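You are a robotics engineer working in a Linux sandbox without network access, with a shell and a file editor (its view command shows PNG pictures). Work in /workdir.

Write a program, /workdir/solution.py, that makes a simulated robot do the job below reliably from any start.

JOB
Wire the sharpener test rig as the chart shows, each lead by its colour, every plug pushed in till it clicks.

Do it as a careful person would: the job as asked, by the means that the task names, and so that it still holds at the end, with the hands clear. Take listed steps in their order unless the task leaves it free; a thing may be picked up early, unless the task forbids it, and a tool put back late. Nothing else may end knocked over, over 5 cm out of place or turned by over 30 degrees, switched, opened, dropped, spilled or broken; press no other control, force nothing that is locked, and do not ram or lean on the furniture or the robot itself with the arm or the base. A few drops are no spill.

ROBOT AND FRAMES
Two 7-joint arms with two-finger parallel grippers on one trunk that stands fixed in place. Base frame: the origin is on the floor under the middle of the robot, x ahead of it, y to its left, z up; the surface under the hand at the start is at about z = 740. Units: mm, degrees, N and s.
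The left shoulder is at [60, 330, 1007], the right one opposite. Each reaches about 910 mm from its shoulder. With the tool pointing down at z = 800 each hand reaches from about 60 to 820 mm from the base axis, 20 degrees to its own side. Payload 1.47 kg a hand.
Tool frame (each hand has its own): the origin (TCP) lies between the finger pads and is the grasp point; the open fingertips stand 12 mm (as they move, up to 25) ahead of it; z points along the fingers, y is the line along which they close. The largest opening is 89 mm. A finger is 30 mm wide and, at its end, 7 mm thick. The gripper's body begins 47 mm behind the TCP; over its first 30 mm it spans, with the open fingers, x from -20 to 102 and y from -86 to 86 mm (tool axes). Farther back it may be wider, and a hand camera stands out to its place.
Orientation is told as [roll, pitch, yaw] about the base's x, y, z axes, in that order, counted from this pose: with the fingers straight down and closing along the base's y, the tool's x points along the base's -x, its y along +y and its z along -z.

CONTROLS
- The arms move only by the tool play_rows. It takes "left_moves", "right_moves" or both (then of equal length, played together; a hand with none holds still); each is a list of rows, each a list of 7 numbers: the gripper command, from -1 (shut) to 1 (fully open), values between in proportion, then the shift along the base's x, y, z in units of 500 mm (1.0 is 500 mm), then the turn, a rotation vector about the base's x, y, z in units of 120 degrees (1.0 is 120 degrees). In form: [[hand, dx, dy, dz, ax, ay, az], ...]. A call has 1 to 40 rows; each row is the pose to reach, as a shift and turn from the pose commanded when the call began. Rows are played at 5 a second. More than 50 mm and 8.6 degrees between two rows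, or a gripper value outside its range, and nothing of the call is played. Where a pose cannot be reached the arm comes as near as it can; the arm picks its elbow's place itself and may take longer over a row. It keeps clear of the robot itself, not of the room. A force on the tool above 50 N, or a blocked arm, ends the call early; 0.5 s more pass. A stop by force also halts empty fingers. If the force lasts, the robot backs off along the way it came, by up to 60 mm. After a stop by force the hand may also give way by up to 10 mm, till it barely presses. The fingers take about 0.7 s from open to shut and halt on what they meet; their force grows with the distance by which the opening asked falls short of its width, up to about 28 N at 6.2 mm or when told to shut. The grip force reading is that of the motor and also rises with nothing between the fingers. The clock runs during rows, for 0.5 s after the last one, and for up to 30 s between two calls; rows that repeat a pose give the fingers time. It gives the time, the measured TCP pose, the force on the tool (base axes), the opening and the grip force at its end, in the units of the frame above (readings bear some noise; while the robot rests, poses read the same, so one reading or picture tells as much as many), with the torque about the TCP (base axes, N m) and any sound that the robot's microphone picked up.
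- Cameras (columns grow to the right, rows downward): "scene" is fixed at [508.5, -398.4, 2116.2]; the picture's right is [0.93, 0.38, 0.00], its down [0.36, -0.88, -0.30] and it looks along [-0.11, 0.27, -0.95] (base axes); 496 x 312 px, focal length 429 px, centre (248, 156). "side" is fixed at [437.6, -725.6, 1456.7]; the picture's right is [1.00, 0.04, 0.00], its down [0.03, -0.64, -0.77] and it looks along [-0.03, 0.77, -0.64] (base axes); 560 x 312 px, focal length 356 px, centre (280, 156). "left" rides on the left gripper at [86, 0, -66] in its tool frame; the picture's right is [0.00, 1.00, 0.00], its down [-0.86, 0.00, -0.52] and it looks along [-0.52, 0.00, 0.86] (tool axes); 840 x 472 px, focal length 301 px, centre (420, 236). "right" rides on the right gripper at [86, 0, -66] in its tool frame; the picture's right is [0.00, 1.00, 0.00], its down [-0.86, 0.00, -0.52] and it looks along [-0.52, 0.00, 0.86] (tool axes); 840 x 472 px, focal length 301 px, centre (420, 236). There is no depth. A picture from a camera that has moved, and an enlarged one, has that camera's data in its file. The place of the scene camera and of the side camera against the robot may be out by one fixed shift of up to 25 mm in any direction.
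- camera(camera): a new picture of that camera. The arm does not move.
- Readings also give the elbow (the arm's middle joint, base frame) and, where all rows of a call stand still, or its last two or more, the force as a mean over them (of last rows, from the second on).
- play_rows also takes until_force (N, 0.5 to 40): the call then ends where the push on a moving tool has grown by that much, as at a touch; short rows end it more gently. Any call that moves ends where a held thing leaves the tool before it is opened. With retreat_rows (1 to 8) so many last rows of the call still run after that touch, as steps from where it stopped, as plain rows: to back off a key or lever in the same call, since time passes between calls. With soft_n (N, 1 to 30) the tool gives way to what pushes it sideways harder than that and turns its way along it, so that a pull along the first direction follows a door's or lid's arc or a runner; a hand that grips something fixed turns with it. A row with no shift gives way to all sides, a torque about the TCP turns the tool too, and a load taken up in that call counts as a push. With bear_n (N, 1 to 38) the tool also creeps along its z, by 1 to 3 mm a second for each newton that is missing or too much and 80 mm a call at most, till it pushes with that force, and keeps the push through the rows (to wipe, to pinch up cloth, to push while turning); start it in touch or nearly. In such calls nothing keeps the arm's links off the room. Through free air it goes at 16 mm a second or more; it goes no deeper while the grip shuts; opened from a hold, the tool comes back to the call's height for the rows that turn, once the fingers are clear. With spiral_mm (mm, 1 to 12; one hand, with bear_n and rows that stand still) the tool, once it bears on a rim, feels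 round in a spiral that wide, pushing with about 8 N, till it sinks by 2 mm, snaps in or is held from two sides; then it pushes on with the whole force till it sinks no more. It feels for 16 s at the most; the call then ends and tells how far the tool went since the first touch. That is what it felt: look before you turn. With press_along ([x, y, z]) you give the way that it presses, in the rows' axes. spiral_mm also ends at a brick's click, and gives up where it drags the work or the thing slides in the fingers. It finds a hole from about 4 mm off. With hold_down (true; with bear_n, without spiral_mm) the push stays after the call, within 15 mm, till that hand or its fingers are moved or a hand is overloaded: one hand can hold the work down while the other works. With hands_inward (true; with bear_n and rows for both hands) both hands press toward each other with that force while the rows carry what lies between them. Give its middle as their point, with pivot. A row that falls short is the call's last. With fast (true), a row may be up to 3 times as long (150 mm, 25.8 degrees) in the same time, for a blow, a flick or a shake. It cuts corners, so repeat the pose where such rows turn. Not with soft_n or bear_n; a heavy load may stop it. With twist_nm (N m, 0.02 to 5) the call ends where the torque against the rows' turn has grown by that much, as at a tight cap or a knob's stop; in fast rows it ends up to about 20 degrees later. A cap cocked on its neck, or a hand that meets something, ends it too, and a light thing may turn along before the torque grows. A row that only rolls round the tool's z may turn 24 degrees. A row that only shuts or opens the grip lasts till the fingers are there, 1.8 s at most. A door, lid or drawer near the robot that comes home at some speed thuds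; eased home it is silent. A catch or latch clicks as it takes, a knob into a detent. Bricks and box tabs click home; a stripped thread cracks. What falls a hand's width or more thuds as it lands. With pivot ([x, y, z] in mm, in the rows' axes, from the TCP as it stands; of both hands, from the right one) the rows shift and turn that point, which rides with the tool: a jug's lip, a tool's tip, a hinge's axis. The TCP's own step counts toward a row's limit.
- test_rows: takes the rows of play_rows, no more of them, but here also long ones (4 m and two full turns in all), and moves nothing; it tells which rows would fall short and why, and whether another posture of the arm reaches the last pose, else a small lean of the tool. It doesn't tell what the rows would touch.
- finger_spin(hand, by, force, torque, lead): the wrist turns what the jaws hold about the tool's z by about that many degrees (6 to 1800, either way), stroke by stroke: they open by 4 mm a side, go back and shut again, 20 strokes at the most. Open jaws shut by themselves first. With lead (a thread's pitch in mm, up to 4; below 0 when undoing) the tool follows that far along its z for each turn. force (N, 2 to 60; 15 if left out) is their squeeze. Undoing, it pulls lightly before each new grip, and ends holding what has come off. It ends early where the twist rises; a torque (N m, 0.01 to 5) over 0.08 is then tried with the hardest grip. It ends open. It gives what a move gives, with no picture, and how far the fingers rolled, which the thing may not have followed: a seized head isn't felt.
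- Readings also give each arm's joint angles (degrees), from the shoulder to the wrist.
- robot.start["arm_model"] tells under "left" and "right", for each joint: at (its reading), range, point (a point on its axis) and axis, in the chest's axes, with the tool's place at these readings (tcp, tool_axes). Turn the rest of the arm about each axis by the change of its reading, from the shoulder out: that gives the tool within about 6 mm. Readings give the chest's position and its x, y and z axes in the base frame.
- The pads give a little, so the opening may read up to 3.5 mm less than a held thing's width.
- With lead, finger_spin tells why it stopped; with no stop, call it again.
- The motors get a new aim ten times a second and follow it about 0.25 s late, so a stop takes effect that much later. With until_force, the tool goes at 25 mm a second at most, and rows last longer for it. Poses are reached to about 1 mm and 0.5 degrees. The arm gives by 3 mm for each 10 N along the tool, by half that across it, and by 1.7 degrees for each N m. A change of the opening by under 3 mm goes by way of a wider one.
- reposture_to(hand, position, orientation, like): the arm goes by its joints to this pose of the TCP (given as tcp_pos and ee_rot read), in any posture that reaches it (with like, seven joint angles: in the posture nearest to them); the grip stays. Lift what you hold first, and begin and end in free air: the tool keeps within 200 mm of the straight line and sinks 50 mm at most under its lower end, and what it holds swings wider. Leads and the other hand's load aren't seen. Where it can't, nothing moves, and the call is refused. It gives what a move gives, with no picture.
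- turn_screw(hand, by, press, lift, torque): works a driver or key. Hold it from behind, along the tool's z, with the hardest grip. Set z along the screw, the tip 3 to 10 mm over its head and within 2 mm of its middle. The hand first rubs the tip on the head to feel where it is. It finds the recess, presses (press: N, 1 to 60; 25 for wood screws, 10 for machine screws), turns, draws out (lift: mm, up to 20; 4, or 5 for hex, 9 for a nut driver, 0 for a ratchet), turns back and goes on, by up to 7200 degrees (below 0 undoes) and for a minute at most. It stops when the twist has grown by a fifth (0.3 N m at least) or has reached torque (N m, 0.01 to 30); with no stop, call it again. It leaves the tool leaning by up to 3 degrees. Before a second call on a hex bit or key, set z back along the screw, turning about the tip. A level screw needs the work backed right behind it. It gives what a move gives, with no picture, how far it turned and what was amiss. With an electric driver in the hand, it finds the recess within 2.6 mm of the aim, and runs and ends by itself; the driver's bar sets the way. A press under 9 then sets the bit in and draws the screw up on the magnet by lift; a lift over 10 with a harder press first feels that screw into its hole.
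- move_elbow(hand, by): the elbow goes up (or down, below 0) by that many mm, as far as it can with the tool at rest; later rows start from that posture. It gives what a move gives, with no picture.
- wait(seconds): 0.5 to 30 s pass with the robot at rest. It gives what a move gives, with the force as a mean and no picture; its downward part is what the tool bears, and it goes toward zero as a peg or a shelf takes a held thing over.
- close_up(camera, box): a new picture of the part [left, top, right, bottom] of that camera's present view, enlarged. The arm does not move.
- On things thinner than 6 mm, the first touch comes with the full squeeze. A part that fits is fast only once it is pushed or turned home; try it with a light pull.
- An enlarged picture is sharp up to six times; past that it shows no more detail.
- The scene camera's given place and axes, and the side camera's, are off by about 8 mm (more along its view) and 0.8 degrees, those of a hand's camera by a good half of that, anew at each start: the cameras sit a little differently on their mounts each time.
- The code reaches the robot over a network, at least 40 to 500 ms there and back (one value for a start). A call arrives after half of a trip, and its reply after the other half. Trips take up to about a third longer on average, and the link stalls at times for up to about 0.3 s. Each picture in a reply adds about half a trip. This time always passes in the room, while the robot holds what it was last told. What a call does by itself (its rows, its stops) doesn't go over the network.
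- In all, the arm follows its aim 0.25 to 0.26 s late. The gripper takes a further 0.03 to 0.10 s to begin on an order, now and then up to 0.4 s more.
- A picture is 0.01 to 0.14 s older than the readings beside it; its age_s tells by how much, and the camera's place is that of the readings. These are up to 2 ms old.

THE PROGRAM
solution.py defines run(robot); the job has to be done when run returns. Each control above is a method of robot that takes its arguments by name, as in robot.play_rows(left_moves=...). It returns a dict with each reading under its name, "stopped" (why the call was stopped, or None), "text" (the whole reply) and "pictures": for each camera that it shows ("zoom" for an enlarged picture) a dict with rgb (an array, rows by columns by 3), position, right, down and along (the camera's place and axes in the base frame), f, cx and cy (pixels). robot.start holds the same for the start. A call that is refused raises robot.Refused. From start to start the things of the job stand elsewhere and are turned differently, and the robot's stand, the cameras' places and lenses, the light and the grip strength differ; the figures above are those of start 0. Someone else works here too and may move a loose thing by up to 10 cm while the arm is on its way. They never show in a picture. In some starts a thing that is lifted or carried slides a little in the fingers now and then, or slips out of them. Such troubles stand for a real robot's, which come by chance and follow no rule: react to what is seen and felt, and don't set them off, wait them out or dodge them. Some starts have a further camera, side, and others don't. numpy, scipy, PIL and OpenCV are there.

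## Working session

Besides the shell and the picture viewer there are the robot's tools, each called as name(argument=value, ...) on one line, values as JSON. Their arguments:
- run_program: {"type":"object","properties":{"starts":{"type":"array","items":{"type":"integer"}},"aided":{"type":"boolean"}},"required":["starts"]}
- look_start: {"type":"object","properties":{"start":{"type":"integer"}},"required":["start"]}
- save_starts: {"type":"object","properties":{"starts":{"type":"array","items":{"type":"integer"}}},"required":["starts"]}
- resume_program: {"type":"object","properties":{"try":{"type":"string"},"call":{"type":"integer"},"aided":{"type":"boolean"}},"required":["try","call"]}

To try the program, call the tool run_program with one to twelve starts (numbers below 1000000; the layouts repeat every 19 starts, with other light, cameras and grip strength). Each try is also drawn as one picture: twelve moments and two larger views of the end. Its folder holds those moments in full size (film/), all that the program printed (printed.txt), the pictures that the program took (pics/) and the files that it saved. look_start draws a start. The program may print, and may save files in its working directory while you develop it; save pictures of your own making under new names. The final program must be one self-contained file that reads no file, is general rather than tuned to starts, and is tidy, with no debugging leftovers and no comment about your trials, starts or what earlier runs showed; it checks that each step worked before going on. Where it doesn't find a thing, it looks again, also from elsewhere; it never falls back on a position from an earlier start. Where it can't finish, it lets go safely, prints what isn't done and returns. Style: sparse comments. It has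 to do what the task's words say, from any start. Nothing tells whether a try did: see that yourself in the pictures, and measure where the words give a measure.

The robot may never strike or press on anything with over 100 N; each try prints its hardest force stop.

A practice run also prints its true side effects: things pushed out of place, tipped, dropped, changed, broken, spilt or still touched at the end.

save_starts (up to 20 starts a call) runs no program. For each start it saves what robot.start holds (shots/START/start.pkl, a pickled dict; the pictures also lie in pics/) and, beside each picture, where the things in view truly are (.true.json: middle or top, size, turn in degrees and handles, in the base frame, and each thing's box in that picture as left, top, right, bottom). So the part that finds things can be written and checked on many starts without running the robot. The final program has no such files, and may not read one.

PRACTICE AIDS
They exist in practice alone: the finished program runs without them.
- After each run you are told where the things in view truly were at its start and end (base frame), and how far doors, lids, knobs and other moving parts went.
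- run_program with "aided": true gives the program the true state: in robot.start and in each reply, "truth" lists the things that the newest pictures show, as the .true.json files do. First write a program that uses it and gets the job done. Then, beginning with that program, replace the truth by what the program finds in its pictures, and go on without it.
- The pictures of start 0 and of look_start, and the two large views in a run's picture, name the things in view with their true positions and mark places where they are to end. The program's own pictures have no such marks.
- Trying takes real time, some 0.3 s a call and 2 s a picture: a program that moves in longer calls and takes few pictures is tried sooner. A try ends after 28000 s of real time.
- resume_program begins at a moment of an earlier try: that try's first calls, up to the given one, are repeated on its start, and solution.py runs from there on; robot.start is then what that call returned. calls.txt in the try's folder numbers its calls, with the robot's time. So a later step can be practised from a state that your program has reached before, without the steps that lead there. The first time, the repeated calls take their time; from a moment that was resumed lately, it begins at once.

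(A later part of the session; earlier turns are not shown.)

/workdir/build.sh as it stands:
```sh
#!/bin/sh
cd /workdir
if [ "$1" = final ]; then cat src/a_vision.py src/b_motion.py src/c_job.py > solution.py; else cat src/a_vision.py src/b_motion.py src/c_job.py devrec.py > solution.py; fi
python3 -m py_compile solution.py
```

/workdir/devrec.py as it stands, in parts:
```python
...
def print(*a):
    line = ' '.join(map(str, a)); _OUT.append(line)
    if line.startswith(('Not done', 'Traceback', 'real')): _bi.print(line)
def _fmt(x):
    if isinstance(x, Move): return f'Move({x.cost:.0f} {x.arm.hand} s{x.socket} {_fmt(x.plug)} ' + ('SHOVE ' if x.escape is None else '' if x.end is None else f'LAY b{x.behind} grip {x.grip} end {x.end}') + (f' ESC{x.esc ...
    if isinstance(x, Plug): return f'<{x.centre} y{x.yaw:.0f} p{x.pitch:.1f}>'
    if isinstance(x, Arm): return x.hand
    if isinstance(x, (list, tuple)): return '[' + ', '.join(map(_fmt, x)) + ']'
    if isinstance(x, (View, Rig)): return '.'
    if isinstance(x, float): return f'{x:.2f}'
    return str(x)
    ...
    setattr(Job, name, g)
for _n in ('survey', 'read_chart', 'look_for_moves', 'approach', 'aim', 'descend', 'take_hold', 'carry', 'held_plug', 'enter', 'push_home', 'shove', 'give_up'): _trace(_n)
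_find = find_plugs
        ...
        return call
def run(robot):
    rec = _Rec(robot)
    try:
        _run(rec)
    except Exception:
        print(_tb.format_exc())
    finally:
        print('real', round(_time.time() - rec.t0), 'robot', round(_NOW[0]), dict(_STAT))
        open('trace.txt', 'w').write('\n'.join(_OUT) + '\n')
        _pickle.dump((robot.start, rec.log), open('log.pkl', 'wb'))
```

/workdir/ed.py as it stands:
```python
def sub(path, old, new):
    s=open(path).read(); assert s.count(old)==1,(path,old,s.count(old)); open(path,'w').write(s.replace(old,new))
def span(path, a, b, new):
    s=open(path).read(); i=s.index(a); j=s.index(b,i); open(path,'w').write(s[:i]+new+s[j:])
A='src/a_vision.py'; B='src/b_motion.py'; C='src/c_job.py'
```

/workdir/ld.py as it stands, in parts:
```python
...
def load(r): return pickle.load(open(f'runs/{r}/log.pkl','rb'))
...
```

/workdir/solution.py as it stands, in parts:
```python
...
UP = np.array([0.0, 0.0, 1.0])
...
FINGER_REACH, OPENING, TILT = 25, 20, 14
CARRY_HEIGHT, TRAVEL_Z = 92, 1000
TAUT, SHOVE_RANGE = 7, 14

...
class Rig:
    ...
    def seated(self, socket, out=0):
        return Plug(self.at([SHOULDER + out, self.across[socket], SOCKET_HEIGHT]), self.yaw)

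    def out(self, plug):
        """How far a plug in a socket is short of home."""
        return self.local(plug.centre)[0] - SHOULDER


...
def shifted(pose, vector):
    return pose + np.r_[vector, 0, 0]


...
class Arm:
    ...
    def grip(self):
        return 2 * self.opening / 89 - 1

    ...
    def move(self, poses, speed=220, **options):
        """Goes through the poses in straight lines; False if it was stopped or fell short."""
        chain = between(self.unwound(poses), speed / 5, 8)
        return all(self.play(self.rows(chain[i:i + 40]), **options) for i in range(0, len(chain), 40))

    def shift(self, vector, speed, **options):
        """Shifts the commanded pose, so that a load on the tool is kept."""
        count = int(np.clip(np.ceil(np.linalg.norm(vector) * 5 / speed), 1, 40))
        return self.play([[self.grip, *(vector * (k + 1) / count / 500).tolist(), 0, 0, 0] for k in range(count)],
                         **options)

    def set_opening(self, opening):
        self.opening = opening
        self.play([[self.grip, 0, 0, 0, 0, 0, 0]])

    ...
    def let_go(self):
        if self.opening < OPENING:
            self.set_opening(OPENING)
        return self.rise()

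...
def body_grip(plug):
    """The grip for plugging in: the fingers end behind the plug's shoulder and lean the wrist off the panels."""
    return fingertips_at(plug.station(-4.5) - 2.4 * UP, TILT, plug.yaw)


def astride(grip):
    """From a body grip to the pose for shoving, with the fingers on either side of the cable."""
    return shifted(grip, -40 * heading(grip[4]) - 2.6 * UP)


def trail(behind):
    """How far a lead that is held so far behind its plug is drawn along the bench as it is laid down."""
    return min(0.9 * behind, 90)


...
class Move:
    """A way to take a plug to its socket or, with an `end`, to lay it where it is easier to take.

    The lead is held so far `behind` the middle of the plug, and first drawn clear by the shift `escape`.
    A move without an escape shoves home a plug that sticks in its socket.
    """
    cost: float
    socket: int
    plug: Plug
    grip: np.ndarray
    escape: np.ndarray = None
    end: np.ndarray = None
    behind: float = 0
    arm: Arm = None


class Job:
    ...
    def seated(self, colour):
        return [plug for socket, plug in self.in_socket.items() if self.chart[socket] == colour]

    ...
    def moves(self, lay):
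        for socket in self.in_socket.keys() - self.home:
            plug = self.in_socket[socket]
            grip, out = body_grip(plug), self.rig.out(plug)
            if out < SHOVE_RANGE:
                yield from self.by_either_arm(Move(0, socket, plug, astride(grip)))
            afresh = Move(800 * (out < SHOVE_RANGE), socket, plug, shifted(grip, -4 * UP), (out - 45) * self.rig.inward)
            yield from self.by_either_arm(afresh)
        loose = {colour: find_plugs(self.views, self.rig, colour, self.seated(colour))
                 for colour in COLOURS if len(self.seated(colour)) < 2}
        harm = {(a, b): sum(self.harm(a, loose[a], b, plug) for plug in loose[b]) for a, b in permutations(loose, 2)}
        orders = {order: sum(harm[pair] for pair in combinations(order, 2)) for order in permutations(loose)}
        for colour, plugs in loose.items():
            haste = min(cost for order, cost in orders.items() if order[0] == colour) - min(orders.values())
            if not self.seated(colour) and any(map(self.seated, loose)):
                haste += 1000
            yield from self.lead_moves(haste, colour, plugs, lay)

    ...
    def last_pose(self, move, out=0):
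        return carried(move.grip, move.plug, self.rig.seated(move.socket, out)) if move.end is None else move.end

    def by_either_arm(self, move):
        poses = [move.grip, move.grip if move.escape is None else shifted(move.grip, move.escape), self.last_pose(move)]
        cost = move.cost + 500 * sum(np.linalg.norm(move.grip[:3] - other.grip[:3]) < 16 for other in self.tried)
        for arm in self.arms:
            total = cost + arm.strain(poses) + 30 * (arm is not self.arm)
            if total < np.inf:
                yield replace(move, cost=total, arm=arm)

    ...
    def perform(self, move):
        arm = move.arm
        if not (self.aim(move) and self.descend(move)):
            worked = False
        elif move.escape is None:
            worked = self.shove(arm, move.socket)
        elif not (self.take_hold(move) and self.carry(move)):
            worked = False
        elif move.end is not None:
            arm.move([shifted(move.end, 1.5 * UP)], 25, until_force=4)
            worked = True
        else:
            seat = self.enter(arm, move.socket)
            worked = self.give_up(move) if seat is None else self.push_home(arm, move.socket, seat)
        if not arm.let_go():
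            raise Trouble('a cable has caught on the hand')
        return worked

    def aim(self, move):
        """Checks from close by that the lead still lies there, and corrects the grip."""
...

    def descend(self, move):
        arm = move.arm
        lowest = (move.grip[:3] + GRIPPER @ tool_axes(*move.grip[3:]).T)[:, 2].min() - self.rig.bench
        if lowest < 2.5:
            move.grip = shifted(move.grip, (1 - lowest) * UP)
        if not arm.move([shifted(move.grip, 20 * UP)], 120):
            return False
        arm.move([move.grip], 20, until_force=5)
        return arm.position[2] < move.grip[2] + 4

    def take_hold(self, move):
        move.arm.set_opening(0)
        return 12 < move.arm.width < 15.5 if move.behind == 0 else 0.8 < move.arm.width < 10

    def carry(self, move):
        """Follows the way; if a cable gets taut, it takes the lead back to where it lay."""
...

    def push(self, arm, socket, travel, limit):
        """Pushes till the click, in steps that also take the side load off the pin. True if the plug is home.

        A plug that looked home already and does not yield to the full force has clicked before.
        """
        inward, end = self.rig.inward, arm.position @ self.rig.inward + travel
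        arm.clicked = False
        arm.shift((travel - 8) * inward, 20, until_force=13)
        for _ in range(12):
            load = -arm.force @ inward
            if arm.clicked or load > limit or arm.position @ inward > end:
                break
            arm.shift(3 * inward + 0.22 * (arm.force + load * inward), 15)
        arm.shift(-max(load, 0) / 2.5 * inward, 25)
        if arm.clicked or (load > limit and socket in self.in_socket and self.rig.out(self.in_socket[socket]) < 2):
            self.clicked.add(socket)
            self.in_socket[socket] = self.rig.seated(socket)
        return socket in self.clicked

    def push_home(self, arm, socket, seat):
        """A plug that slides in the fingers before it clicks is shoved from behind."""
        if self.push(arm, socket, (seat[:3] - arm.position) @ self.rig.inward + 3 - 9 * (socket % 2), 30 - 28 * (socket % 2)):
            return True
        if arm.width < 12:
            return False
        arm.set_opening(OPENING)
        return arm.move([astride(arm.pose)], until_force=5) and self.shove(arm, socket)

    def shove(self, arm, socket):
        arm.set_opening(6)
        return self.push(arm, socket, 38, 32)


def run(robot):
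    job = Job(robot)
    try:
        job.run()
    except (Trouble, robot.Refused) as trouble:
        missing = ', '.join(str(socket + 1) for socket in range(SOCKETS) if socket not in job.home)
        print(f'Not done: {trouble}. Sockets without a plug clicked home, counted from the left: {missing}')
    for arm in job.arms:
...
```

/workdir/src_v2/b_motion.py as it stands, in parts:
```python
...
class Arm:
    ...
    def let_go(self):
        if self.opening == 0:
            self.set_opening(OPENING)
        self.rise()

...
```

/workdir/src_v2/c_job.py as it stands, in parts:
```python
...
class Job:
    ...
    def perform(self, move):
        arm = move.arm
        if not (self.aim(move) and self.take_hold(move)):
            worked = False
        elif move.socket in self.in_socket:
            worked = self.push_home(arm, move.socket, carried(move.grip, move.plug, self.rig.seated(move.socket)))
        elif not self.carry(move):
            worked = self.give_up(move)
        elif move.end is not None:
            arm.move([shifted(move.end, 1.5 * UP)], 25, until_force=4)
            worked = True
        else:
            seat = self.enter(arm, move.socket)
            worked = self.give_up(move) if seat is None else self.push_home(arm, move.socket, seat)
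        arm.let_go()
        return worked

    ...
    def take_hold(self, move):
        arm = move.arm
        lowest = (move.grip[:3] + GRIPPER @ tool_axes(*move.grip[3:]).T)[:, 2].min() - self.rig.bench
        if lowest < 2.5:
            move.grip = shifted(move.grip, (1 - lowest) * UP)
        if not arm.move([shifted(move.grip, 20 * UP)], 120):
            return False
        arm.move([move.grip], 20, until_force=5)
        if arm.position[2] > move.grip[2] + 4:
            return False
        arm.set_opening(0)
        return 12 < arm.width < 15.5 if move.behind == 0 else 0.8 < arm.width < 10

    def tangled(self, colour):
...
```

```bash
cd /workdir; python3 summ.py runs/017_start31 | cut -c1-160; cat > t35.py <<'E'
# prints push sequences
import pickle,sys,numpy as np
for d in sys.argv[1:]:
    s,log=pickle.load(open(d+'/log.pkl','rb')); on=False; line=''
    for i,(n,kw,r,t) in enumerate(log,1):
        if n!='play_rows' or isinstance(r,tuple): on=False; continue
        h='left' if 'left_moves' in kw else 'right'
        if kw.get('until_force')==13: on=True; line+=f'\n#{i} {h[0]} w{r[h+"_grip_width"]}'
        if on and kw[h+'_moves'][-1][1]<=0: on=False
        if on:
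            F=r[h+'_wrist_force']; line+=f" | {r[h+'_tcp_pos'][0]:.0f}: {-F[0]:.0f},{F[1]:.0f},{F[2]:.0f}"+('S' if 'snap' in str(r.get('heard')) else '')+('s' if r.get('stopped') else '')
    print(d,line)
E
python3 t35.py runs/017_start31; grep -E "^---" runs/017_start31/trace.txt
```

```text
== runs/017_start31
 survey#26! read_chart#28!
58s #37 r s5 c289 (614,-29,748) y5  shove#62! push_home#62!
127s #72 r s5 c18 (646,-85,786) y0  pitch8 shove#103! push_home#103!
198s #113 r s5 c0 (651,-85,786) y1 SHOVE shove
239s #136 r s7 c67 (625,-143,748) y20  shove OK
306s #170 l s4 c418 (603,261,748) y20  OK
366s #196 l s1 c252 (547,260,747) y67  shove OK
452s #238 l s2 c560 (519,146,747) y2  OK
507s #264 l s0 c102 (529,35,747) y-46  OK
586s #296 r s3 c768 (548,-186,748) y3 LAY b45
644s #315 l s3 c208 (560,-16,748) y6  shove#339! push_home#339!
707s #349 l s3 c0 (655,81,786) y-0 SHOVE shove
764s #378 r s6 c768 (518,-171,747) y-69 LAY b45
807s #396 r s6 c8 (552,-64,748) y-37  OK
runs/017_start31 
#48 r w13.8 | 630: 3,-1,1
#53 r w6.8 | 607: 1,-2,3s | 607: 6,-1,3 | 607: 8,-1,2 | 608: 14,-1,4 | 608: 19,-2,3 | 608: 24,-2,4 | 609: 29,-2,4 | 609: 31,-3,3 | 609: 38,-3,4
#84 r w14.1 | 629: 1,0,1 | 631: 4,-0,3
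#90 r w5.6 | 598: 1,-0,0s | 600: 2,-0,1 | 603: 2,0,-0 | 606: 4,-0,0 | 608: 5,0,-1 | 609: 8,-0,1 | 614: 7,-0,-0 | 615: 10,-1,-0 | 615: 15,-2,3 | 616: 20,-3,3 | 616: 23,-3,5 | 616: 29,-4,5 | 616: 34,-5,5
#120 r w6.7 | 615: 2,-0,2s | 615: 6,-0,2 | 615: 11,0,3 | 615: 16,-0,4 | 616: 20,-2,4 | 623: 8,0,-0S
#147 r w13.5 | 637: 4,-2,2
#152 r w5.8 | 612: 2,-2,1s | 612: 6,0,2 | 613: 12,-2,4 | 613: 19,-2,5 | 620: 10,-1,1 | 622: 11,-1,1 | 625: 12,-2,2S
#181 l w13.8 | 638: 8,2,0 | 639: 10,3,0 | 643: 10,3,-1 | 646: 9,3,1 | 649: 9,1,1S
#207 l w13.9 | 635: 3,2,0
#212 l w5.9 | 609: 2,-1,2s | 609: 7,0,2 | 612: 8,1,1 | 613: 13,3,4 | 613: 19,2,4 | 620: 10,2,2 | 622: 9,0,-0 | 625: 11,1,2S
#249 l w13.9 | 640: 7,2,1 | 642: 12,2,1 | 646: 8,1,0 | 649: 9,1,0 | 651: 9,1,0S
#275 l w13.2 | 640: 12,-1,4 | 643: 11,-2,3 | 647: 12,0,3 | 650: 10,-0,1S
#326 l w13.9 | 634: 4,1,1
#331 l w6.1 | 612: 2,-2,1s | 612: 7,-0,1 | 612: 11,1,2 | 612: 15,1,3 | 613: 19,2,5 | 613: 26,4,7 | 613: 29,4,6 | 614: 34,4,7
#356 l w6.5 | 620: 2,0,2s | 620: 8,1,3 | 620: 12,1,5 | 622: 15,1,3 | 625: 15,-0,4S
#407 r w14.1 | 637: 8,0,1 | 639: 12,-1,2 | 643: 8,0,1 | 646: 9,-1,0 | 649: 9,-2,1S
--- 51s #35 home [] out {} 2 views
--- 119s #70 home [] out {5: 14.2} 2 views
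--- 190s #111 home [] out {5: 8.9} 2 views
--- 233s #134 home [5] out {5: 1.4} 2 views
--- 296s #167 home [5, 7] out {5: 1.2, 7: -0.3} 2 views
--- 359s #194 home [4, 5, 7] out {4: 0.3, 5: 1.4, 7: 0.7} 2 views
--- 438s #235 home [1, 4, 5, 7] out {1: -1.1, 4: 0.5, 5: 1.3, 7: 0.1} 4 views
--- 501s #262 home [1, 2, 4, 5, 7] out {1: -0.6, 2: -0.4, 4: 0.4, 5: 1.3, 7: 0.6} 2 views
--- 576s #294 home [0, 1, 2, 4, 5, 7] out {0: 0.4, 1: -0.8, 2: -0.5, 4: 0.6, 5: 1.5, 7: 0.4} 4 views
--- 635s #312 home [0, 1, 2, 4, 5, 7] out {0: 0.4, 1: -0.5, 2: -0.4, 4: 0.8, 5: 1.5, 7: -0.2} 2 views
--- 703s #347 home [0, 1, 2, 4, 5, 7] out {0: 0.4, 1: -0.5, 2: -0.4, 3: 5.0, 4: 0.6, 5: 1.6, 7: 1.0} 2 views
--- 758s #376 home [0, 1, 2, 3, 4, 5, 7] out {0: 0.1, 1: -0.9, 2: -0.7, 3: -0.5, 4: 0.7, 5: 1.4, 7: 0.3} 4 views
--- 803s #394 home [0, 1, 2, 3, 4, 5, 7] out {0: 0.2, 1: -0.7, 2: -0.5, 3: -0.4, 4: 0.8, 5: 1.4, 7: -0.0} 2 views
--- 853s #420 home [0, 1, 2, 3, 4, 5, 6, 7] out {0: 0.1, 1: -1.0, 2: -0.6, 3: -0.5, 4: 0.5, 5: 1.2, 6: 0.2, 7: -0.4} 2 views
```

```bash
cd /workdir; python3 - <<'E'
exec(open('/workdir/ed.py').read())
span(C,'def astride(grip):','def trail(','')
span(C,'    def push(self','def run(robot)','''    def push_home(self, arm, socket, seat):
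        """Pushes till the click, in steps that also take the side load off the pin, which would jam it.

        A plug that looked home already and does not yield to twice the usual force has clicked before.
        """
        inward = self.rig.inward
        arm.clicked = False
        arm.shift(max((seat[:3] - arm.position) @ inward - 6, 0) * inward, 20, until_force=13)
        for _ in range(12):
            load = -arm.force @ inward
            if arm.clicked or load > 24 or arm.width < 12 or (arm.position - seat[:3]) @ inward > 3.5:
                break
            arm.shift(2.5 * inward + 0.25 * (arm.force + load * inward), 15)
        arm.shift(-max(load, 0) / 2.5 * inward, 25)
        if arm.clicked or (load > 18 and socket in self.in_socket and self.rig.out(self.in_socket[socket]) < 2):
            self.clicked.add(socket)
            self.in_socket[socket] = self.rig.seated(socket)
        return socket in self.clicked


''')
span(C,'            grip, out = body_grip(plug)','        loose = {colour','''            grip, out = shifted(body_grip(plug), -4 * UP), self.rig.out(plug)
            if out < SAGGING:
                yield from self.by_either_arm(Move(0, socket, plug, grip))
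            yield from self.by_either_arm(Move(800 * (out < SAGGING), socket, plug, grip, (out - 45) * self.rig.inward))
''')
sub(C,'A move without an escape shoves home a plug that sticks in its socket.','A move without an escape pushes home a plug that sticks in its socket.')
sub(C,'''        if not (self.aim(move) and self.descend(move)):
            worked = False
        elif move.escape is None:
            worked = self.shove(arm, move.socket)
        elif not (self.take_hold(move) and self.carry(move)):
''','''        if not (self.aim(move) and self.take_hold(move)):
            worked = False
        elif move.escape is None:
            worked = self.push_home(arm, move.socket, self.last_pose(move))
        elif not self.carry(move):
''')
sub(C,'    def descend(self, move):','    def take_hold(self, move):')
sub(C,'''        return arm.position[2] < move.grip[2] + 4

    def take_hold(self, move):
        move.arm.set_opening(0)
        return 12 < move.arm.width < 15.5 if move.behind == 0 else 0.8 < move.arm.width < 10
''','''        if arm.position[2] > move.grip[2] + 4:
            return False
        arm.set_opening(0)
        return 12 < arm.width < 15.5 if move.behind == 0 else 0.8 < arm.width < 10
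''')
sub(B,'if self.opening < OPENING:','if self.opening == 0:')
s=open(A).read().replace('SHOVE_RANGE','SAGGING'); open(A,'w').write(s)
s=open('devrec.py').read().replace("'descend', ","").replace(" 'shove', 'give_up'"," 'give_up'").replace("'SHOVE '","'REPUSH '"); open('devrec.py','w').write(s)
s=open('summ.py').read().replace('SHOVE','REPUSH'); open('summ.py','w').write(s)
E
./build.sh; grep -n "shove\|astride" solution.py | cut -c1-150
```

```text
1245:            elif name in ('approach', 'shove'): _STAT[name] += 1
```

run_program(starts=[32,33,34,35,36,37,38,39,41,42,44,49])

```text
start 32: the program ran to its end; ended at 814 s after 368 calls; force stops 0; side effects: none; picture: runs/018_start32/film.png
truly, at the start (base frame, mm): red lead middle [486.0, 98.0, 743.0]; red plug middle [608.0, 100.0, 747.0], turned -116.0 degrees; red plug middle [560.0, 1.0, 747.0], turned -116.0 degrees; yellow lead middle [479.0, 319.0, 743.0]; yellow plug middle [601.0, 317.0, 747.0], turned -118.0 degrees; yellow plug middle [550.0, 220.0, 747.0], turned -117.0 degrees; green lead middle [416.0, -303.0, 743.0]; green plug middle [512.0, -228.0, 747.0], turned -79.0 degrees; green plug middle [534.0, -336.0, 747.0], turned -78.0 degrees; blue lead middle [527.0, -81.0, 743.0]; blue plug middle [648.0, -70.0, 747.0], turned -111.0 degrees; blue plug middle [609.0, -172.0, 747.0], turned -111.0 degrees
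truly, at the end (base frame, mm): red lead middle [591.0, 238.0, 775.0]; red plug middle [670.0, 130.0, 785.0], turned -90.0 degrees; red plug middle [670.0, 290.0, 785.0], turned 90.0 degrees; yellow lead middle [575.0, 79.0, 772.0]; yellow plug middle [670.0, 190.0, 785.0], turned -90.0 degrees; yellow plug middle [670.0, -30.0, 785.0], turned -90.0 degrees; green lead middle [576.0, -82.0, 772.0]; green plug middle [669.0, 30.0, 785.0], turned -90.0 degrees; green plug middle [669.0, -195.0, 785.0], turned -90.0 degrees; blue lead middle [569.0, -223.0, 764.0]; blue plug middle [669.0, -135.0, 785.0], turned -90.0 degrees; blue plug middle [670.0, -310.0, 785.0], turned -90.0 degrees
real 1105 robot 814 {'approach': 12, 'snap': 8, 'carry!': 2}

start 33: the program ran to its end; ended at 811 s after 405 calls; force stops 0; side effects: none; picture: runs/018_start33/film.png
truly, at the start (base frame, mm): red lead middle [353.0, 111.0, 743.0]; red plug middle [475.0, 120.0, 747.0], turned -113.0 degrees; red plug middle [433.0, 18.0, 747.0], turned -113.0 degrees; yellow lead middle [340.0, 240.0, 743.0]; yellow plug middle [435.0, 316.0, 747.0], turned -78.0 degrees; yellow plug middle [458.0, 209.0, 747.0], turned -78.0 degrees; green lead middle [225.0, -186.0, 742.0]; green plug middle [330.0, -124.0, 747.0], turned -86.0 degrees; green plug middle [338.0, -232.0, 747.0], turned -86.0 degrees; blue lead middle [353.0, -40.0, 743.0]; blue plug middle [475.0, -42.0, 747.0], turned -118.0 degrees; blue plug middle [424.0, -139.0, 747.0], turned -118.0 degrees
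truly, at the end (base frame, mm): red lead middle [417.0, 211.0, 765.0]; red plug middle [520.0, 290.0, 785.0], turned -90.0 degrees; red plug middle [519.0, 130.0, 785.0], turned -90.0 degrees; yellow lead middle [426.0, 87.0, 785.0]; yellow plug middle [518.0, -30.0, 785.0], turned -90.0 degrees; yellow plug middle [520.0, 190.0, 785.0], turned 89.0 degrees; green lead middle [427.0, -83.0, 770.0]; green plug middle [520.0, 30.0, 785.0], turned -90.0 degrees; green plug middle [520.0, -195.0, 785.0], turned -90.0 degrees; blue lead middle [420.0, -223.0, 764.0]; blue plug middle [520.0, -135.0, 785.0], turned -90.0 degrees; blue plug middle [520.0, -310.0, 785.0], turned -90.0 degrees
real 1051 robot 811 {'approach': 13, 'snap': 8}

start 34: the program ran to its end; ended at 603 s after 293 calls; force stops 0; side effects: none; picture: runs/018_start34/film.png
truly, at the start (base frame, mm): red lead middle [303.0, 95.0, 744.0]; red plug middle [412.0, 149.0, 747.0], turned -91.0 degrees; red plug middle [411.0, 38.0, 747.0], turned -91.0 degrees; yellow lead middle [264.0, 261.0, 743.0]; yellow plug middle [379.0, 303.0, 747.0], turned -97.0 degrees; yellow plug middle [366.0, 194.0, 747.0], turned -97.0 degrees; green lead middle [334.0, -186.0, 743.0]; green plug middle [456.0, -186.0, 747.0], turned -117.0 degrees; green plug middle [407.0, -284.0, 747.0], turned -117.0 degrees; blue lead middle [255.0, 41.0, 743.0]; blue plug middle [362.0, 99.0, 747.0], turned -88.0 degrees; blue plug middle [366.0, -10.0, 747.0], turned -88.0 degrees
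truly, at the end (base frame, mm): red lead middle [416.0, 260.0, 767.0]; red plug middle [519.0, 340.0, 785.0], turned -90.0 degrees; red plug middle [520.0, 180.0, 785.0], turned -89.0 degrees; yellow lead middle [427.0, 129.0, 768.0]; yellow plug middle [520.0, 240.0, 785.0], turned -90.0 degrees; yellow plug middle [520.0, 20.0, 785.0], turned -90.0 degrees; green lead middle [433.0, -27.0, 768.0]; green plug middle [519.0, -145.0, 785.0], turned -90.0 degrees; green plug middle [519.0, 80.0, 785.0], turned -90.0 degrees; blue lead middle [418.0, -173.0, 767.0]; blue plug middle [519.0, -85.0, 785.0], turned -90.0 degrees; blue plug middle [519.0, -260.0, 785.0], turned -90.0 degrees
real 818 robot 603 {'approach': 9, 'snap': 8}

start 35: the program ran to its end; ended at 840 s after 375 calls; force stops 0; side effects: none; picture: runs/018_start35/film.png
truly, at the start (base frame, mm): red lead middle [515.0, 199.0, 743.0]; red plug middle [616.0, 269.0, 747.0], turned -82.0 degrees; red plug middle [631.0, 160.0, 747.0], turned -82.0 degrees; yellow lead middle [515.0, 233.0, 744.0]; yellow plug middle [604.0, 315.0, 747.0], turned -73.0 degrees; yellow plug middle [637.0, 210.0, 747.0], turned -73.0 degrees; green lead middle [437.0, -121.0, 743.0]; green plug middle [553.0, -83.0, 747.0], turned -98.0 degrees; green plug middle [538.0, -191.0, 747.0], turned -98.0 degrees; blue lead middle [434.0, 101.0, 743.0]; blue plug middle [533.0, 172.0, 747.0], turned -81.0 degrees; blue plug middle [550.0, 64.0, 747.0], turned -81.0 degrees
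truly, at the end (base frame, mm): red lead middle [567.0, 360.0, 765.0]; red plug middle [670.0, 440.0, 785.0], turned -90.0 degrees; red plug middle [670.0, 280.0, 785.0], turned -90.0 degrees; yellow lead middle [578.0, 230.0, 764.0]; yellow plug middle [670.0, 340.0, 785.0], turned -90.0 degrees; yellow plug middle [669.0, 120.0, 785.0], turned -90.0 degrees; green lead middle [577.0, 66.0, 770.0]; green plug middle [669.0, 180.0, 785.0], turned -90.0 degrees; green plug middle [670.0, -45.0, 785.0], turned -90.0 degrees; blue lead middle [570.0, -73.0, 762.0]; blue plug middle [669.0, 15.0, 785.0], turned -90.0 degrees; blue plug middle [669.0, -160.0, 785.0], turned -90.0 degrees
real 1088 robot 840 {'approach': 12, 'snap': 8}

start 36: the program ran to its end; ended at 757 s after 367 calls; force stops 0; side effects: none; picture: runs/018_start36/film.png
truly, at the start (base frame, mm): red lead middle [362.0, 149.0, 743.0]; red plug middle [487.0, 152.0, 747.0], turned -118.0 degrees; red plug middle [435.0, 55.0, 747.0], turned -118.0 degrees; yellow lead middle [296.0, 268.0, 743.0]; yellow plug middle [410.0, 311.0, 747.0], turned -96.0 degrees; yellow plug middle [399.0, 202.0, 747.0], turned -96.0 degrees; green lead middle [358.0, -71.0, 744.0]; green plug middle [488.0, -59.0, 747.0], turned -106.0 degrees; green plug middle [432.0, -156.0, 747.0], turned -107.0 degrees; blue lead middle [376.0, -48.0, 743.0]; blue plug middle [489.0, -2.0, 747.0], turned -97.0 degrees; blue plug middle [479.0, -111.0, 747.0], turned -92.0 degrees
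truly, at the end (base frame, mm): red lead middle [466.0, 256.0, 767.0]; red plug middle [570.0, 340.0, 785.0], turned -90.0 degrees; red plug middle [569.0, 180.0, 785.0], turned -90.0 degrees; yellow lead middle [476.0, 130.0, 767.0]; yellow plug middle [569.0, 240.0, 785.0], turned -90.0 degrees; yellow plug middle [569.0, 20.0, 785.0], turned -90.0 degrees; green lead middle [486.0, -46.0, 774.0]; green plug middle [570.0, 80.0, 785.0], turned -90.0 degrees; green plug middle [570.0, -145.0, 785.0], turned -90.0 degrees; blue lead middle [468.0, -170.0, 771.0]; blue plug middle [570.0, -85.0, 785.0], turned -90.0 degrees; blue plug middle [569.0, -260.0, 785.0], turned -90.0 degrees
real 1099 robot 756 {'approach': 12, 'snap': 8}

start 37: the program ran to its end; ended at 957 s after 406 calls; force stops 0; side effects: none; picture: runs/018_start37/film.png
truly, at the start (base frame, mm): red lead middle [352.0, 165.0, 743.0]; red plug middle [461.0, 219.0, 747.0], turned -90.0 degrees; red plug middle [461.0, 109.0, 747.0], turned -90.0 degrees; yellow lead middle [290.0, 291.0, 743.0]; yellow plug middle [363.0, 389.0, 747.0], turned -64.0 degrees; yellow plug middle [412.0, 290.0, 747.0], turned -64.0 degrees; green lead middle [269.0, -108.0, 743.0]; green plug middle [391.0, -112.0, 747.0], turned -119.0 degrees; green plug middle [339.0, -209.0, 747.0], turned -119.0 degrees; blue lead middle [252.0, 50.0, 743.0]; blue plug middle [337.0, 138.0, 747.0], turned -70.0 degrees; blue plug middle [373.0, 34.0, 747.0], turned -71.0 degrees
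truly, at the end (base frame, mm): red lead middle [416.0, 310.0, 766.0]; red plug middle [520.0, 390.0, 785.0], turned -90.0 degrees; red plug middle [519.0, 230.0, 785.0], turned -89.0 degrees; yellow lead middle [427.0, 179.0, 766.0]; yellow plug middle [519.0, 290.0, 785.0], turned -90.0 degrees; yellow plug middle [520.0, 70.0, 785.0], turned -90.0 degrees; green lead middle [427.0, 18.0, 769.0]; green plug middle [519.0, 130.0, 785.0], turned -90.0 degrees; green plug middle [520.0, -95.0, 785.0], turned -90.0 degrees; blue lead middle [421.0, -126.0, 763.0]; blue plug middle [519.0, -35.0, 785.0], turned -90.0 degrees; blue plug middle [519.0, -210.0, 785.0], turned -90.0 degrees
real 1212 robot 956 {'approach': 13, 'snap': 8}

start 38: the program ran to its end; ended at 703 s after 372 calls; force stops 0; side effects: none; picture: runs/018_start38/film.png
truly, at the start (base frame, mm): red lead middle [366.0, -48.0, 743.0]; red plug middle [464.0, 25.0, 747.0], turned -80.0 degrees; red plug middle [484.0, -83.0, 747.0], turned -80.0 degrees; yellow lead middle [331.0, 145.0, 743.0]; yellow plug middle [386.0, 254.0, 747.0], turned -54.0 degrees; yellow plug middle [451.0, 165.0, 747.0], turned -54.0 degrees; green lead middle [311.0, -200.0, 744.0]; green plug middle [435.0, -206.0, 747.0], turned -115.0 degrees; green plug middle [380.0, -299.0, 747.0], turned -120.0 degrees; blue lead middle [317.0, -124.0, 746.0]; blue plug middle [399.0, -34.0, 747.0], turned -68.0 degrees; blue plug middle [439.0, -136.0, 747.0], turned -70.0 degrees
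truly, at the end (base frame, mm): red lead middle [438.0, 227.0, 769.0]; red plug middle [520.0, 130.0, 785.0], turned -90.0 degrees; red plug middle [519.0, 290.0, 785.0], turned -90.0 degrees; yellow lead middle [426.0, 79.0, 769.0]; yellow plug middle [520.0, 190.0, 785.0], turned -90.0 degrees; yellow plug middle [519.0, -30.0, 785.0], turned -90.0 degrees; green lead middle [427.0, -82.0, 774.0]; green plug middle [519.0, -195.0, 785.0], turned 90.0 degrees; green plug middle [520.0, 30.0, 785.0], turned 90.0 degrees; blue lead middle [422.0, -217.0, 762.0]; blue plug middle [520.0, -135.0, 785.0], turned -90.0 degrees; blue plug middle [520.0, -310.0, 785.0], turned -91.0 degrees
real 1005 robot 703 {'approach': 12, 'snap': 8}

start 39: the program ran to its end; ended at 726 s after 349 calls; force stops 0; side effects: none; picture: runs/018_start39/film.png
truly, at the start (base frame, mm): red lead middle [463.0, -68.0, 743.0]; red plug middle [541.0, -25.0, 747.0], turned -68.0 degrees; red plug middle [581.0, -127.0, 747.0], turned -68.0 degrees; yellow lead middle [383.0, 103.0, 743.0]; yellow plug middle [478.0, 179.0, 747.0], turned -78.0 degrees; yellow plug middle [501.0, 72.0, 747.0], turned -78.0 degrees; green lead middle [352.0, -282.0, 743.0]; green plug middle [474.0, -282.0, 747.0], turned -117.0 degrees; green plug middle [425.0, -380.0, 747.0], turned -117.0 degrees; blue lead middle [332.0, -153.0, 743.0]; blue plug middle [429.0, -80.0, 747.0], turned -80.0 degrees; blue plug middle [449.0, -188.0, 747.0], turned -80.0 degrees
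truly, at the end (base frame, mm): red lead middle [477.0, 188.0, 770.0]; red plug middle [569.0, 240.0, 785.0], turned -90.0 degrees; red plug middle [570.0, 80.0, 785.0], turned -90.0 degrees; yellow lead middle [477.0, 29.0, 765.0]; yellow plug middle [569.0, 140.0, 785.0], turned -90.0 degrees; yellow plug middle [570.0, -80.0, 785.0], turned -90.0 degrees; green lead middle [478.0, -131.0, 769.0]; green plug middle [570.0, -20.0, 785.0], turned -90.0 degrees; green plug middle [570.0, -245.0, 785.0], turned -90.0 degrees; blue lead middle [469.0, -274.0, 765.0]; blue plug middle [570.0, -185.0, 785.0], turned -91.0 degrees; blue plug middle [570.0, -360.0, 785.0], turned -90.0 degrees
real 941 robot 725 {'approach': 11, 'snap': 8}

start 41: the program ran to its end; ended at 716 s after 363 calls; force stops 0; side effects: none; picture: runs/018_start41/film.png
truly, at the start (base frame, mm): red lead middle [365.0, 209.0, 743.0]; red plug middle [473.0, 266.0, 747.0], turned -89.0 degrees; red plug middle [475.0, 156.0, 747.0], turned -89.0 degrees; yellow lead middle [391.0, 375.0, 743.0]; yellow plug middle [484.0, 454.0, 747.0], turned -76.0 degrees; yellow plug middle [510.0, 347.0, 747.0], turned -76.0 degrees; green lead middle [383.0, -146.0, 743.0]; green plug middle [474.0, -65.0, 747.0], turned -75.0 degrees; green plug middle [502.0, -171.0, 747.0], turned -75.0 degrees; blue lead middle [407.0, 67.0, 743.0]; blue plug middle [517.0, 120.0, 747.0], turned -91.0 degrees; blue plug middle [515.0, 10.0, 747.0], turned -91.0 degrees
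truly, at the end (base frame, mm): red lead middle [466.0, 360.0, 767.0]; red plug middle [570.0, 440.0, 785.0], turned -90.0 degrees; red plug middle [569.0, 280.0, 785.0], turned -90.0 degrees; yellow lead middle [479.0, 229.0, 764.0]; yellow plug middle [570.0, 340.0, 785.0], turned -90.0 degrees; yellow plug middle [570.0, 120.0, 785.0], turned -90.0 degrees; green lead middle [479.0, 67.0, 768.0]; green plug middle [570.0, 180.0, 785.0], turned -90.0 degrees; green plug middle [569.0, -45.0, 785.0], turned -90.0 degrees; blue lead middle [470.0, -74.0, 762.0]; blue plug middle [570.0, 15.0, 785.0], turned -90.0 degrees; blue plug middle [569.0, -160.0, 785.0], turned -90.0 degrees
real 983 robot 716 {'approach': 12, 'snap': 8}

start 42: the program ran to its end; ended at 756 s after 367 calls; force stops 0; side effects: none; picture: runs/018_start42/film.png
truly, at the start (base frame, mm): red lead middle [406.0, -129.0, 743.0]; red plug middle [501.0, -54.0, 747.0], turned -80.0 degrees; red plug middle [526.0, -161.0, 747.0], turned -78.0 degrees; yellow lead middle [301.0, 19.0, 743.0]; yellow plug middle [382.0, 111.0, 747.0], turned -68.0 degrees; yellow plug middle [423.0, 9.0, 747.0], turned -68.0 degrees; green lead middle [281.0, -208.0, 742.0]; green plug middle [384.0, -139.0, 747.0], turned -83.0 degrees; green plug middle [395.0, -248.0, 747.0], turned -83.0 degrees; blue lead middle [376.0, -167.0, 744.0]; blue plug middle [488.0, -117.0, 747.0], turned -91.0 degrees; blue plug middle [481.0, -226.0, 747.0], turned -92.0 degrees
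truly, at the end (base frame, mm): red lead middle [472.0, 147.0, 764.0]; red plug middle [570.0, 240.0, 785.0], turned -90.0 degrees; red plug middle [570.0, 80.0, 785.0], turned -90.0 degrees; yellow lead middle [478.0, 29.0, 764.0]; yellow plug middle [570.0, 140.0, 785.0], turned -90.0 degrees; yellow plug middle [570.0, -80.0, 785.0], turned -90.0 degrees; green lead middle [476.0, -134.0, 772.0]; green plug middle [569.0, -20.0, 785.0], turned -90.0 degrees; green plug middle [570.0, -245.0, 785.0], turned -90.0 degrees; blue lead middle [469.0, -272.0, 766.0]; blue plug middle [570.0, -185.0, 785.0], turned -90.0 degrees; blue plug middle [569.0, -360.0, 785.0], turned -90.0 degrees
real 1022 robot 756 {'approach': 11, 'snap': 8}

start 44: the program ran to its end; ended at 799 s after 324 calls; force stops 0; side effects: none; picture: runs/018_start44/film.png
truly, at the start (base frame, mm): red lead middle [420.0, 46.0, 743.0]; red plug middle [540.0, 68.0, 747.0], turned -106.0 degrees; red plug middle [512.0, -27.0, 747.0], turned -98.0 degrees; yellow lead middle [489.0, 182.0, 743.0]; yellow plug middle [583.0, 261.0, 747.0], turned -77.0 degrees; yellow plug middle [608.0, 154.0, 747.0], turned -77.0 degrees; green lead middle [511.0, -100.0, 744.0]; green plug middle [625.0, -52.0, 747.0], turned -93.0 degrees; green plug middle [616.0, -162.0, 747.0], turned -94.0 degrees; blue lead middle [509.0, -46.0, 743.0]; blue plug middle [621.0, 3.0, 747.0], turned -93.0 degrees; blue plug middle [615.0, -107.0, 747.0], turned -93.0 degrees
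truly, at the end (base frame, mm): red lead middle [610.0, 294.0, 771.0]; red plug middle [670.0, 180.0, 785.0], turned -90.0 degrees; red plug middle [669.0, 340.0, 785.0], turned -90.0 degrees; yellow lead middle [575.0, 131.0, 771.0]; yellow plug middle [670.0, 240.0, 785.0], turned -90.0 degrees; yellow plug middle [669.0, 20.0, 785.0], turned -90.0 degrees; green lead middle [577.0, -34.0, 771.0]; green plug middle [670.0, 80.0, 785.0], turned -90.0 degrees; green plug middle [670.0, -145.0, 785.0], turned -90.0 degrees; blue lead middle [570.0, -172.0, 763.0]; blue plug middle [670.0, -85.0, 785.0], turned -90.0 degrees; blue plug middle [670.0, -260.0, 785.0], turned -89.0 degrees
real 1017 robot 798 {'approach': 10, 'snap': 8}

start 49: the program ran to its end; ended at 712 s after 345 calls; force stops 0; side effects: none; picture: runs/018_start49/film.png
truly, at the start (base frame, mm): red lead middle [394.0, 218.0, 743.0]; red plug middle [499.0, 282.0, 747.0], turned -86.0 degrees; red plug middle [506.0, 172.0, 747.0], turned -85.0 degrees; yellow lead middle [352.0, 255.0, 744.0]; yellow plug middle [438.0, 338.0, 747.0], turned -71.0 degrees; yellow plug middle [474.0, 245.0, 747.0], turned -71.0 degrees; green lead middle [358.0, -42.0, 743.0]; green plug middle [478.0, -65.0, 747.0], turned -128.0 degrees; green plug middle [411.0, -152.0, 747.0], turned -128.0 degrees; blue lead middle [467.0, 11.0, 743.0]; blue plug middle [557.0, 91.0, 747.0], turned -73.0 degrees; blue plug middle [588.0, -14.0, 747.0], turned -73.0 degrees
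truly, at the end (base frame, mm): red lead middle [518.0, 361.0, 763.0]; red plug middle [620.0, 440.0, 785.0], turned -90.0 degrees; red plug middle [619.0, 280.0, 785.0], turned -90.0 degrees; yellow lead middle [528.0, 229.0, 763.0]; yellow plug middle [620.0, 340.0, 785.0], turned -90.0 degrees; yellow plug middle [619.0, 120.0, 785.0], turned -90.0 degrees; green lead middle [533.0, 76.0, 771.0]; green plug middle [620.0, 180.0, 785.0], turned -90.0 degrees; green plug middle [620.0, -45.0, 785.0], turned -90.0 degrees; blue lead middle [520.0, -70.0, 765.0]; blue plug middle [620.0, 15.0, 785.0], turned -90.0 degrees; blue plug middle [620.0, -160.0, 785.0], turned -90.0 degrees
real 943 robot 712 {'approach': 11, 'snap': 8}
```

```bash
cd /workdir; cp -r src src_v3; python3 summ.py runs/018_start* | grep -v "survey" | cut -c1-130; for d in runs/018_start*; do grep -E "^---" $d/trace.txt | tail -1 | cut -c1-170; done
```

```text
== runs/018_start32
55s #37 r s5 c359 (638,-66,747) y-21  OK
107s #63 r s7 c70 (597,-178,746) y19  OK
161s #89 r s4 c281 (540,224,748) y-28  OK
226s #117 l s1 c250 (556,212,747) y64  OK
298s #151 l s2 c599 (599,104,746) y-26  OK
366s #185 l s0 c1020 (550,4,746) y-30 LAY b125
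439s #211 l s0 c892 (568,109,749) y-49 LAY b105
515s #237 l s0 c782 (560,168,762) y-26 LAY b35 carry#245!
587s #263 l s0 c812 (557,168,758) y-37 LAY b55 carry#271!
638s #281 l s0 c86 (567,193,746) y-1  OK
702s #315 l s3 c259 (501,-230,746) y12  OK
771s #345 r s6 c441 (510,-209,746) y-78  OK
== runs/018_start33
54s #37 r s7 c221 (414,-134,747) y-28  OK
121s #71 l s5 c155 (445,-88,747) y49  OK
171s #99 l s0 c211 (466,124,747) y-22  OK
226s #127 r s2 c59 (415,56,747) y-59  OK
283s #158 r s3 c208 (319,-123,748) y4  OK
338s #186 r s6 c39 (339,-204,747) y-86  OK
407s #223 l s1 c783 (424,315,748) y14 LAY b0
468s #249 l s1 c753 (381,332,747) y13 LAY b0
527s #275 l s1 c769 (409,376,748) y11 LAY b0
588s #301 l s1 c1029 (369,378,747) y24 LAY b-33
646s #326 r s4 c525 (336,306,747) y7  OK
721s #360 l s1 c752 (410,161,747) y57 LAY b35
763s #378 l s1 c7 (391,109,747) y57  OK
== runs/018_start34
55s #37 r s4 c370 (355,195,748) y-5  OK
120s #65 l s1 c377 (373,250,748) y74  OK
191s #99 r s0 c919 (402,150,748) y0 LAY b35
247s #118 l s0 c500 (407,290,747) y21  OK
301s #145 r s2 c83 (350,86,750) y-84  pitch-7 OK
352s #172 r s7 c183 (356,-10,748) y2  OK
413s #199 l s5 c30 (351,-20,749) y83  OK
482s #233 r s6 c957 (448,-180,747) y-26  OK
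546s #268 r s3 c538 (399,-281,747) y-33  OK
== runs/018_start35
60s #37 r s7 c210 (540,63,748) y9  OK
144s #70 l s5 c759 (528,142,750) y89 LAY b35
187s #88 l s5 c48 (538,77,748) y44  OK
268s #123 l s1 c890 (594,312,747) y18  OK
346s #158 l s4 c649 (627,210,748) y-3  OK
423s #192 l s0 c971 (606,267,748) y14 LAY b95
505s #218 l s0 c672 (563,385,747) y-1  OK
579s #253 l s2 c813 (529,211,747) y-67 LAY b55
625s #271 l s2 c124 (542,346,747) y-19  OK
690s #304 r s3 c768 (543,-80,748) y-7 LAY b45
739s #322 r s6 c202 (515,-139,747) y-55  OK
795s #351 l s3 c47 (562,84,748) y26  OK
== runs/018_start36
51s #37 r s6 c150 (422,-151,747) y-17  OK
100s #64 r s3 c297 (486,-48,747) y4  OK
191s #105 l s1 c473 (400,313,747) y-5  OK
273s #139 r s4 c834 (396,202,747) y-29 LAY b45
317s #157 r s4 c103 (452,90,748) y-33  OK
389s #191 l s7 c777 (469,-110,748) y-2 LAY b35
437s #210 r s7 c236 (459,-201,748) y-7  OK
504s #242 l s5 c812 (474,-28,748) y56 LAY b75
546s #260 l s5 c21 (460,-152,748) y13  OK
617s #296 l s0 c864 (479,156,747) y-23 LAY b55
665s #314 l s0 c302 (459,285,747) y-2  OK
713s #342 r s2 c118 (405,105,748) y-83  OK
== runs/018_start37
64s #37 r s7 c164 (363,30,746) y20  OK
163s #73 l s5 c768 (337,74,747) y88 LAY b45
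209s #91 l s5 c0 (384,10,746) y40  OK
266s #116 l s4 c255 (403,285,745) y25  OK
329s #142 l s1 c86 (358,310,746) y83  OK
418s #181 r s2 c784 (454,98,746) y32 LAY b55
493s #206 l s0 c780 (392,162,746) y21 LAY b35
549s #224 l s0 c329 (409,333,746) y12  OK
640s #268 l s2 c839 (378,148,747) y-73 LAY b45
695s #287 r s2 c126 (401,300,745) y-23  OK
780s #328 l s3 c752 (381,-108,747) y-28 LAY b35
828s #346 l s3 c150 (412,32,746) y2  OK
904s #382 r s6 c500 (339,-108,747) y-86  OK
== runs/018_start38
48s #37 r s4 c192 (443,159,747) y36  OK
107s #68 l s1 c51 (377,209,747) y73  OK
157s #95 r s7 c252 (429,-140,748) y20  OK
224s #129 l s5 c1111 (367,-88,747) y47 LAY b65
266s #147 l s5 c69 (410,-132,748) y21  OK
328s #181 r s2 c528 (454,23,747) y11  OK
389s #215 l s0 c1302 (471,-75,748) y-34 LAY b35
437s #233 l s0 c44 (407,234,748) y57  OK
496s #267 r s6 c902 (372,-299,747) y-100 LAY b135
556s #292 l s6 c393 (366,-210,748) y-12  OK
623s #329 r s3 c782 (425,-164,748) y-36 LAY b55
660s #347 r s3 c25 (402,-49,747) y28  OK
== runs/018_start39
56s #37 r s4 c150 (490,70,747) y13  OK
118s #66 l s1 c41 (464,151,747) y58  OK
172s #93 r s7 c441 (439,-189,746) y12  OK
234s #123 l s5 c421 (424,-104,748) y58  OK
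316s #162 r s2 c798 (571,-130,747) y22 LAY b65
375s #187 l s0 c768 (470,-41,746) y5 LAY b45
428s #205 l s0 c196 (457,195,746) y31  OK
496s #238 r s2 c61 (425,56,747) y-49  OK
564s #272 l s3 c858 (465,-277,747) y-26 LAY b75
613s #290 l s3 c191 (462,-118,746) y1  OK
679s #324 r s6 c535 (387,-263,747) y-89  OK
== runs/018_start41
56s #37 r s7 c352 (505,12,748) y-0  OK
114s #67 l s5 c230 (486,68,748) y52  OK
162s #94 l s4 c380 (500,345,748) y14  OK
221s #126 l s1 c408 (454,362,748) y65  OK
286s #159 r s2 c760 (464,156,747) y1 LAY b35
351s #184 l s0 c797 (457,269,748) y-20 LAY b35
397s #202 l s2 c388 (393,226,747) y-41  OK
448s #231 l s0 c98 (464,393,747) y21  OK
512s #265 r s3 c811 (464,-66,748) y16 LAY b65
568s #284 l s3 c189 (459,86,749) y-2  pitch-5 OK
632s #320 r s6 c804 (428,-84,748) y-68 LAY b65
672s #338 r s6 c0 (458,39,748) y-19  OK
== runs/018_start42
50s #37 r s4 c350 (414,6,747) y22  OK
108s #65 l s1 c209 (381,105,747) y73  OK
181s #99 r s6 c1192 (385,-248,747) y7  OK
251s #133 l s3 c985 (389,-142,748) y43  OK
344s #173 r s5 c829 (478,-114,747) y-4  OK
420s #210 r s7 c1120 (483,-242,747) y2 LAY b35
487s #236 r s7 c776 (454,-323,747) y-32  OK
553s #271 l s0 c798 (492,-55,747) y11 LAY b65
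605s #289 l s0 c280 (451,159,748) y-40  OK
667s #322 r s2 c828 (447,-20,748) y-68 LAY b85
708s #340 r s2 c19 (441,134,749) y-20  pitch-4 OK
== runs/018_start44
69s #37 r s6 c408 (605,-162,748) y-3  OK
131s #65 l s3 c257 (615,-50,747) y-3  OK
228s #100 l s2 c594 (531,70,747) y-16  OK
321s #134 l s0 c730 (509,-20,748) y-67 LAY b0
386s #152 l s0 c301 (560,295,749) y33  pitch-6 OK
485s #192 r s7 c812 (605,-107,748) y-3 LAY b75
543s #211 l s1 c260 (575,255,747) y13  OK
602s #238 l s4 c46 (603,147,747) y2  OK
686s #271 r s5 c666 (589,-42,748) y28  OK
743s #297 r s7 c40 (566,-210,747) y-11  OK
== runs/018_start49
58s #37 r s7 c171 (578,-17,748) y17  OK
114s #64 l s5 c235 (542,70,747) y53  OK
163s #90 l s4 c298 (464,242,747) y19  OK
216s #116 l s1 c311 (435,328,747) y72  OK
285s #149 r s6 c601 (402,-146,746) y-38  OK
363s #184 l s3 c879 (550,-26,747) y-49 LAY b75
410s #202 l s3 c145 (514,85,747) y5  OK
483s #239 l s0 c782 (488,281,747) y5 LAY b35
551s #265 l s0 c674 (508,384,747) y5  OK
619s #300 l s2 c813 (493,188,747) y-53 LAY b55
665s #318 l s2 c139 (500,350,747) y-23  OK
--- 814s #368 home [0, 1, 2, 3, 4, 5, 6, 7] out {0: 0.9, 1: 0.7, 2: 0.6, 3: 1.3, 4: 1.1, 5: 1.4, 6: 1.6, 7: 0.9} 2 views
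--- 811s #405 home [0, 1, 2, 3, 4, 5, 6, 7] out {0: 0.8, 1: -0.1, 2: 0.5, 3: 0.9, 4: 2.0, 5: 1.1, 6: 0.7, 7: 0.8} 2 views
--- 603s #293 home [0, 1, 2, 3, 4, 5, 6, 7] out {0: -0.4, 1: -1.0, 2: -1.0, 3: 0.4, 4: 0.2, 5: 1.2, 6: 1.2, 7: 0.5} 2 views
--- 840s #375 home [0, 1, 2, 3, 4, 5, 6, 7] out {0: 0.1, 1: -0.5, 2: 0.2, 3: 1.5, 4: 0.3, 5: 1.2, 6: 0.0, 7: 0.2} 2 views
--- 756s #367 home [0, 1, 2, 3, 4, 5, 6, 7] out {0: 0.8, 1: 0.1, 2: 0.2, 3: 0.2, 4: 0.7, 5: 0.2, 6: 0.1, 7: 0.6} 2 views
--- 956s #406 home [0, 1, 2, 3, 4, 5, 6, 7] out {0: 0.1, 1: 0.3, 2: 0.5, 3: 1.2, 4: 0.9, 5: 2.0, 6: 1.5, 7: 2.0} 2 views
--- 703s #372 home [0, 1, 2, 3, 4, 5, 6, 7] out {0: 0.3, 1: -0.6, 2: -0.5, 3: 0.0, 4: 0.9, 5: 0.3, 6: 1.3, 7: 0.4} 2 views
--- 725s #349 home [0, 1, 2, 3, 4, 5, 6, 7] out {0: 1.0, 1: 1.1, 2: 0.4, 3: 0.8, 4: 1.3, 5: 1.3, 6: 0.6, 7: 0.6} 2 views
--- 716s #363 home [0, 1, 2, 3, 4, 5, 6, 7] out {0: 0.1, 1: -0.7, 2: 0.2, 3: 0.6, 4: 0.8, 5: 1.3, 6: 1.8, 7: 1.6} 2 views
--- 756s #367 home [0, 1, 2, 3, 4, 5, 6, 7] out {0: 0.4, 1: -0.0, 2: -0.1, 3: 1.3, 4: 0.6, 5: 0.4, 6: 0.2, 7: 1.3} 2 views
--- 798s #324 home [0, 1, 2, 3, 4, 5, 6, 7] out {0: 0.7, 1: -0.2, 2: -0.3, 3: 0.2, 4: 1.9, 5: 1.0, 6: 1.0, 7: 0.9} 2 views
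--- 712s #345 home [0, 1, 2, 3, 4, 5, 6, 7] out {0: 1.1, 1: 0.4, 2: 1.1, 3: 1.0, 4: 1.9, 5: 1.1, 6: 1.4, 7: 1.2} 2 views
```

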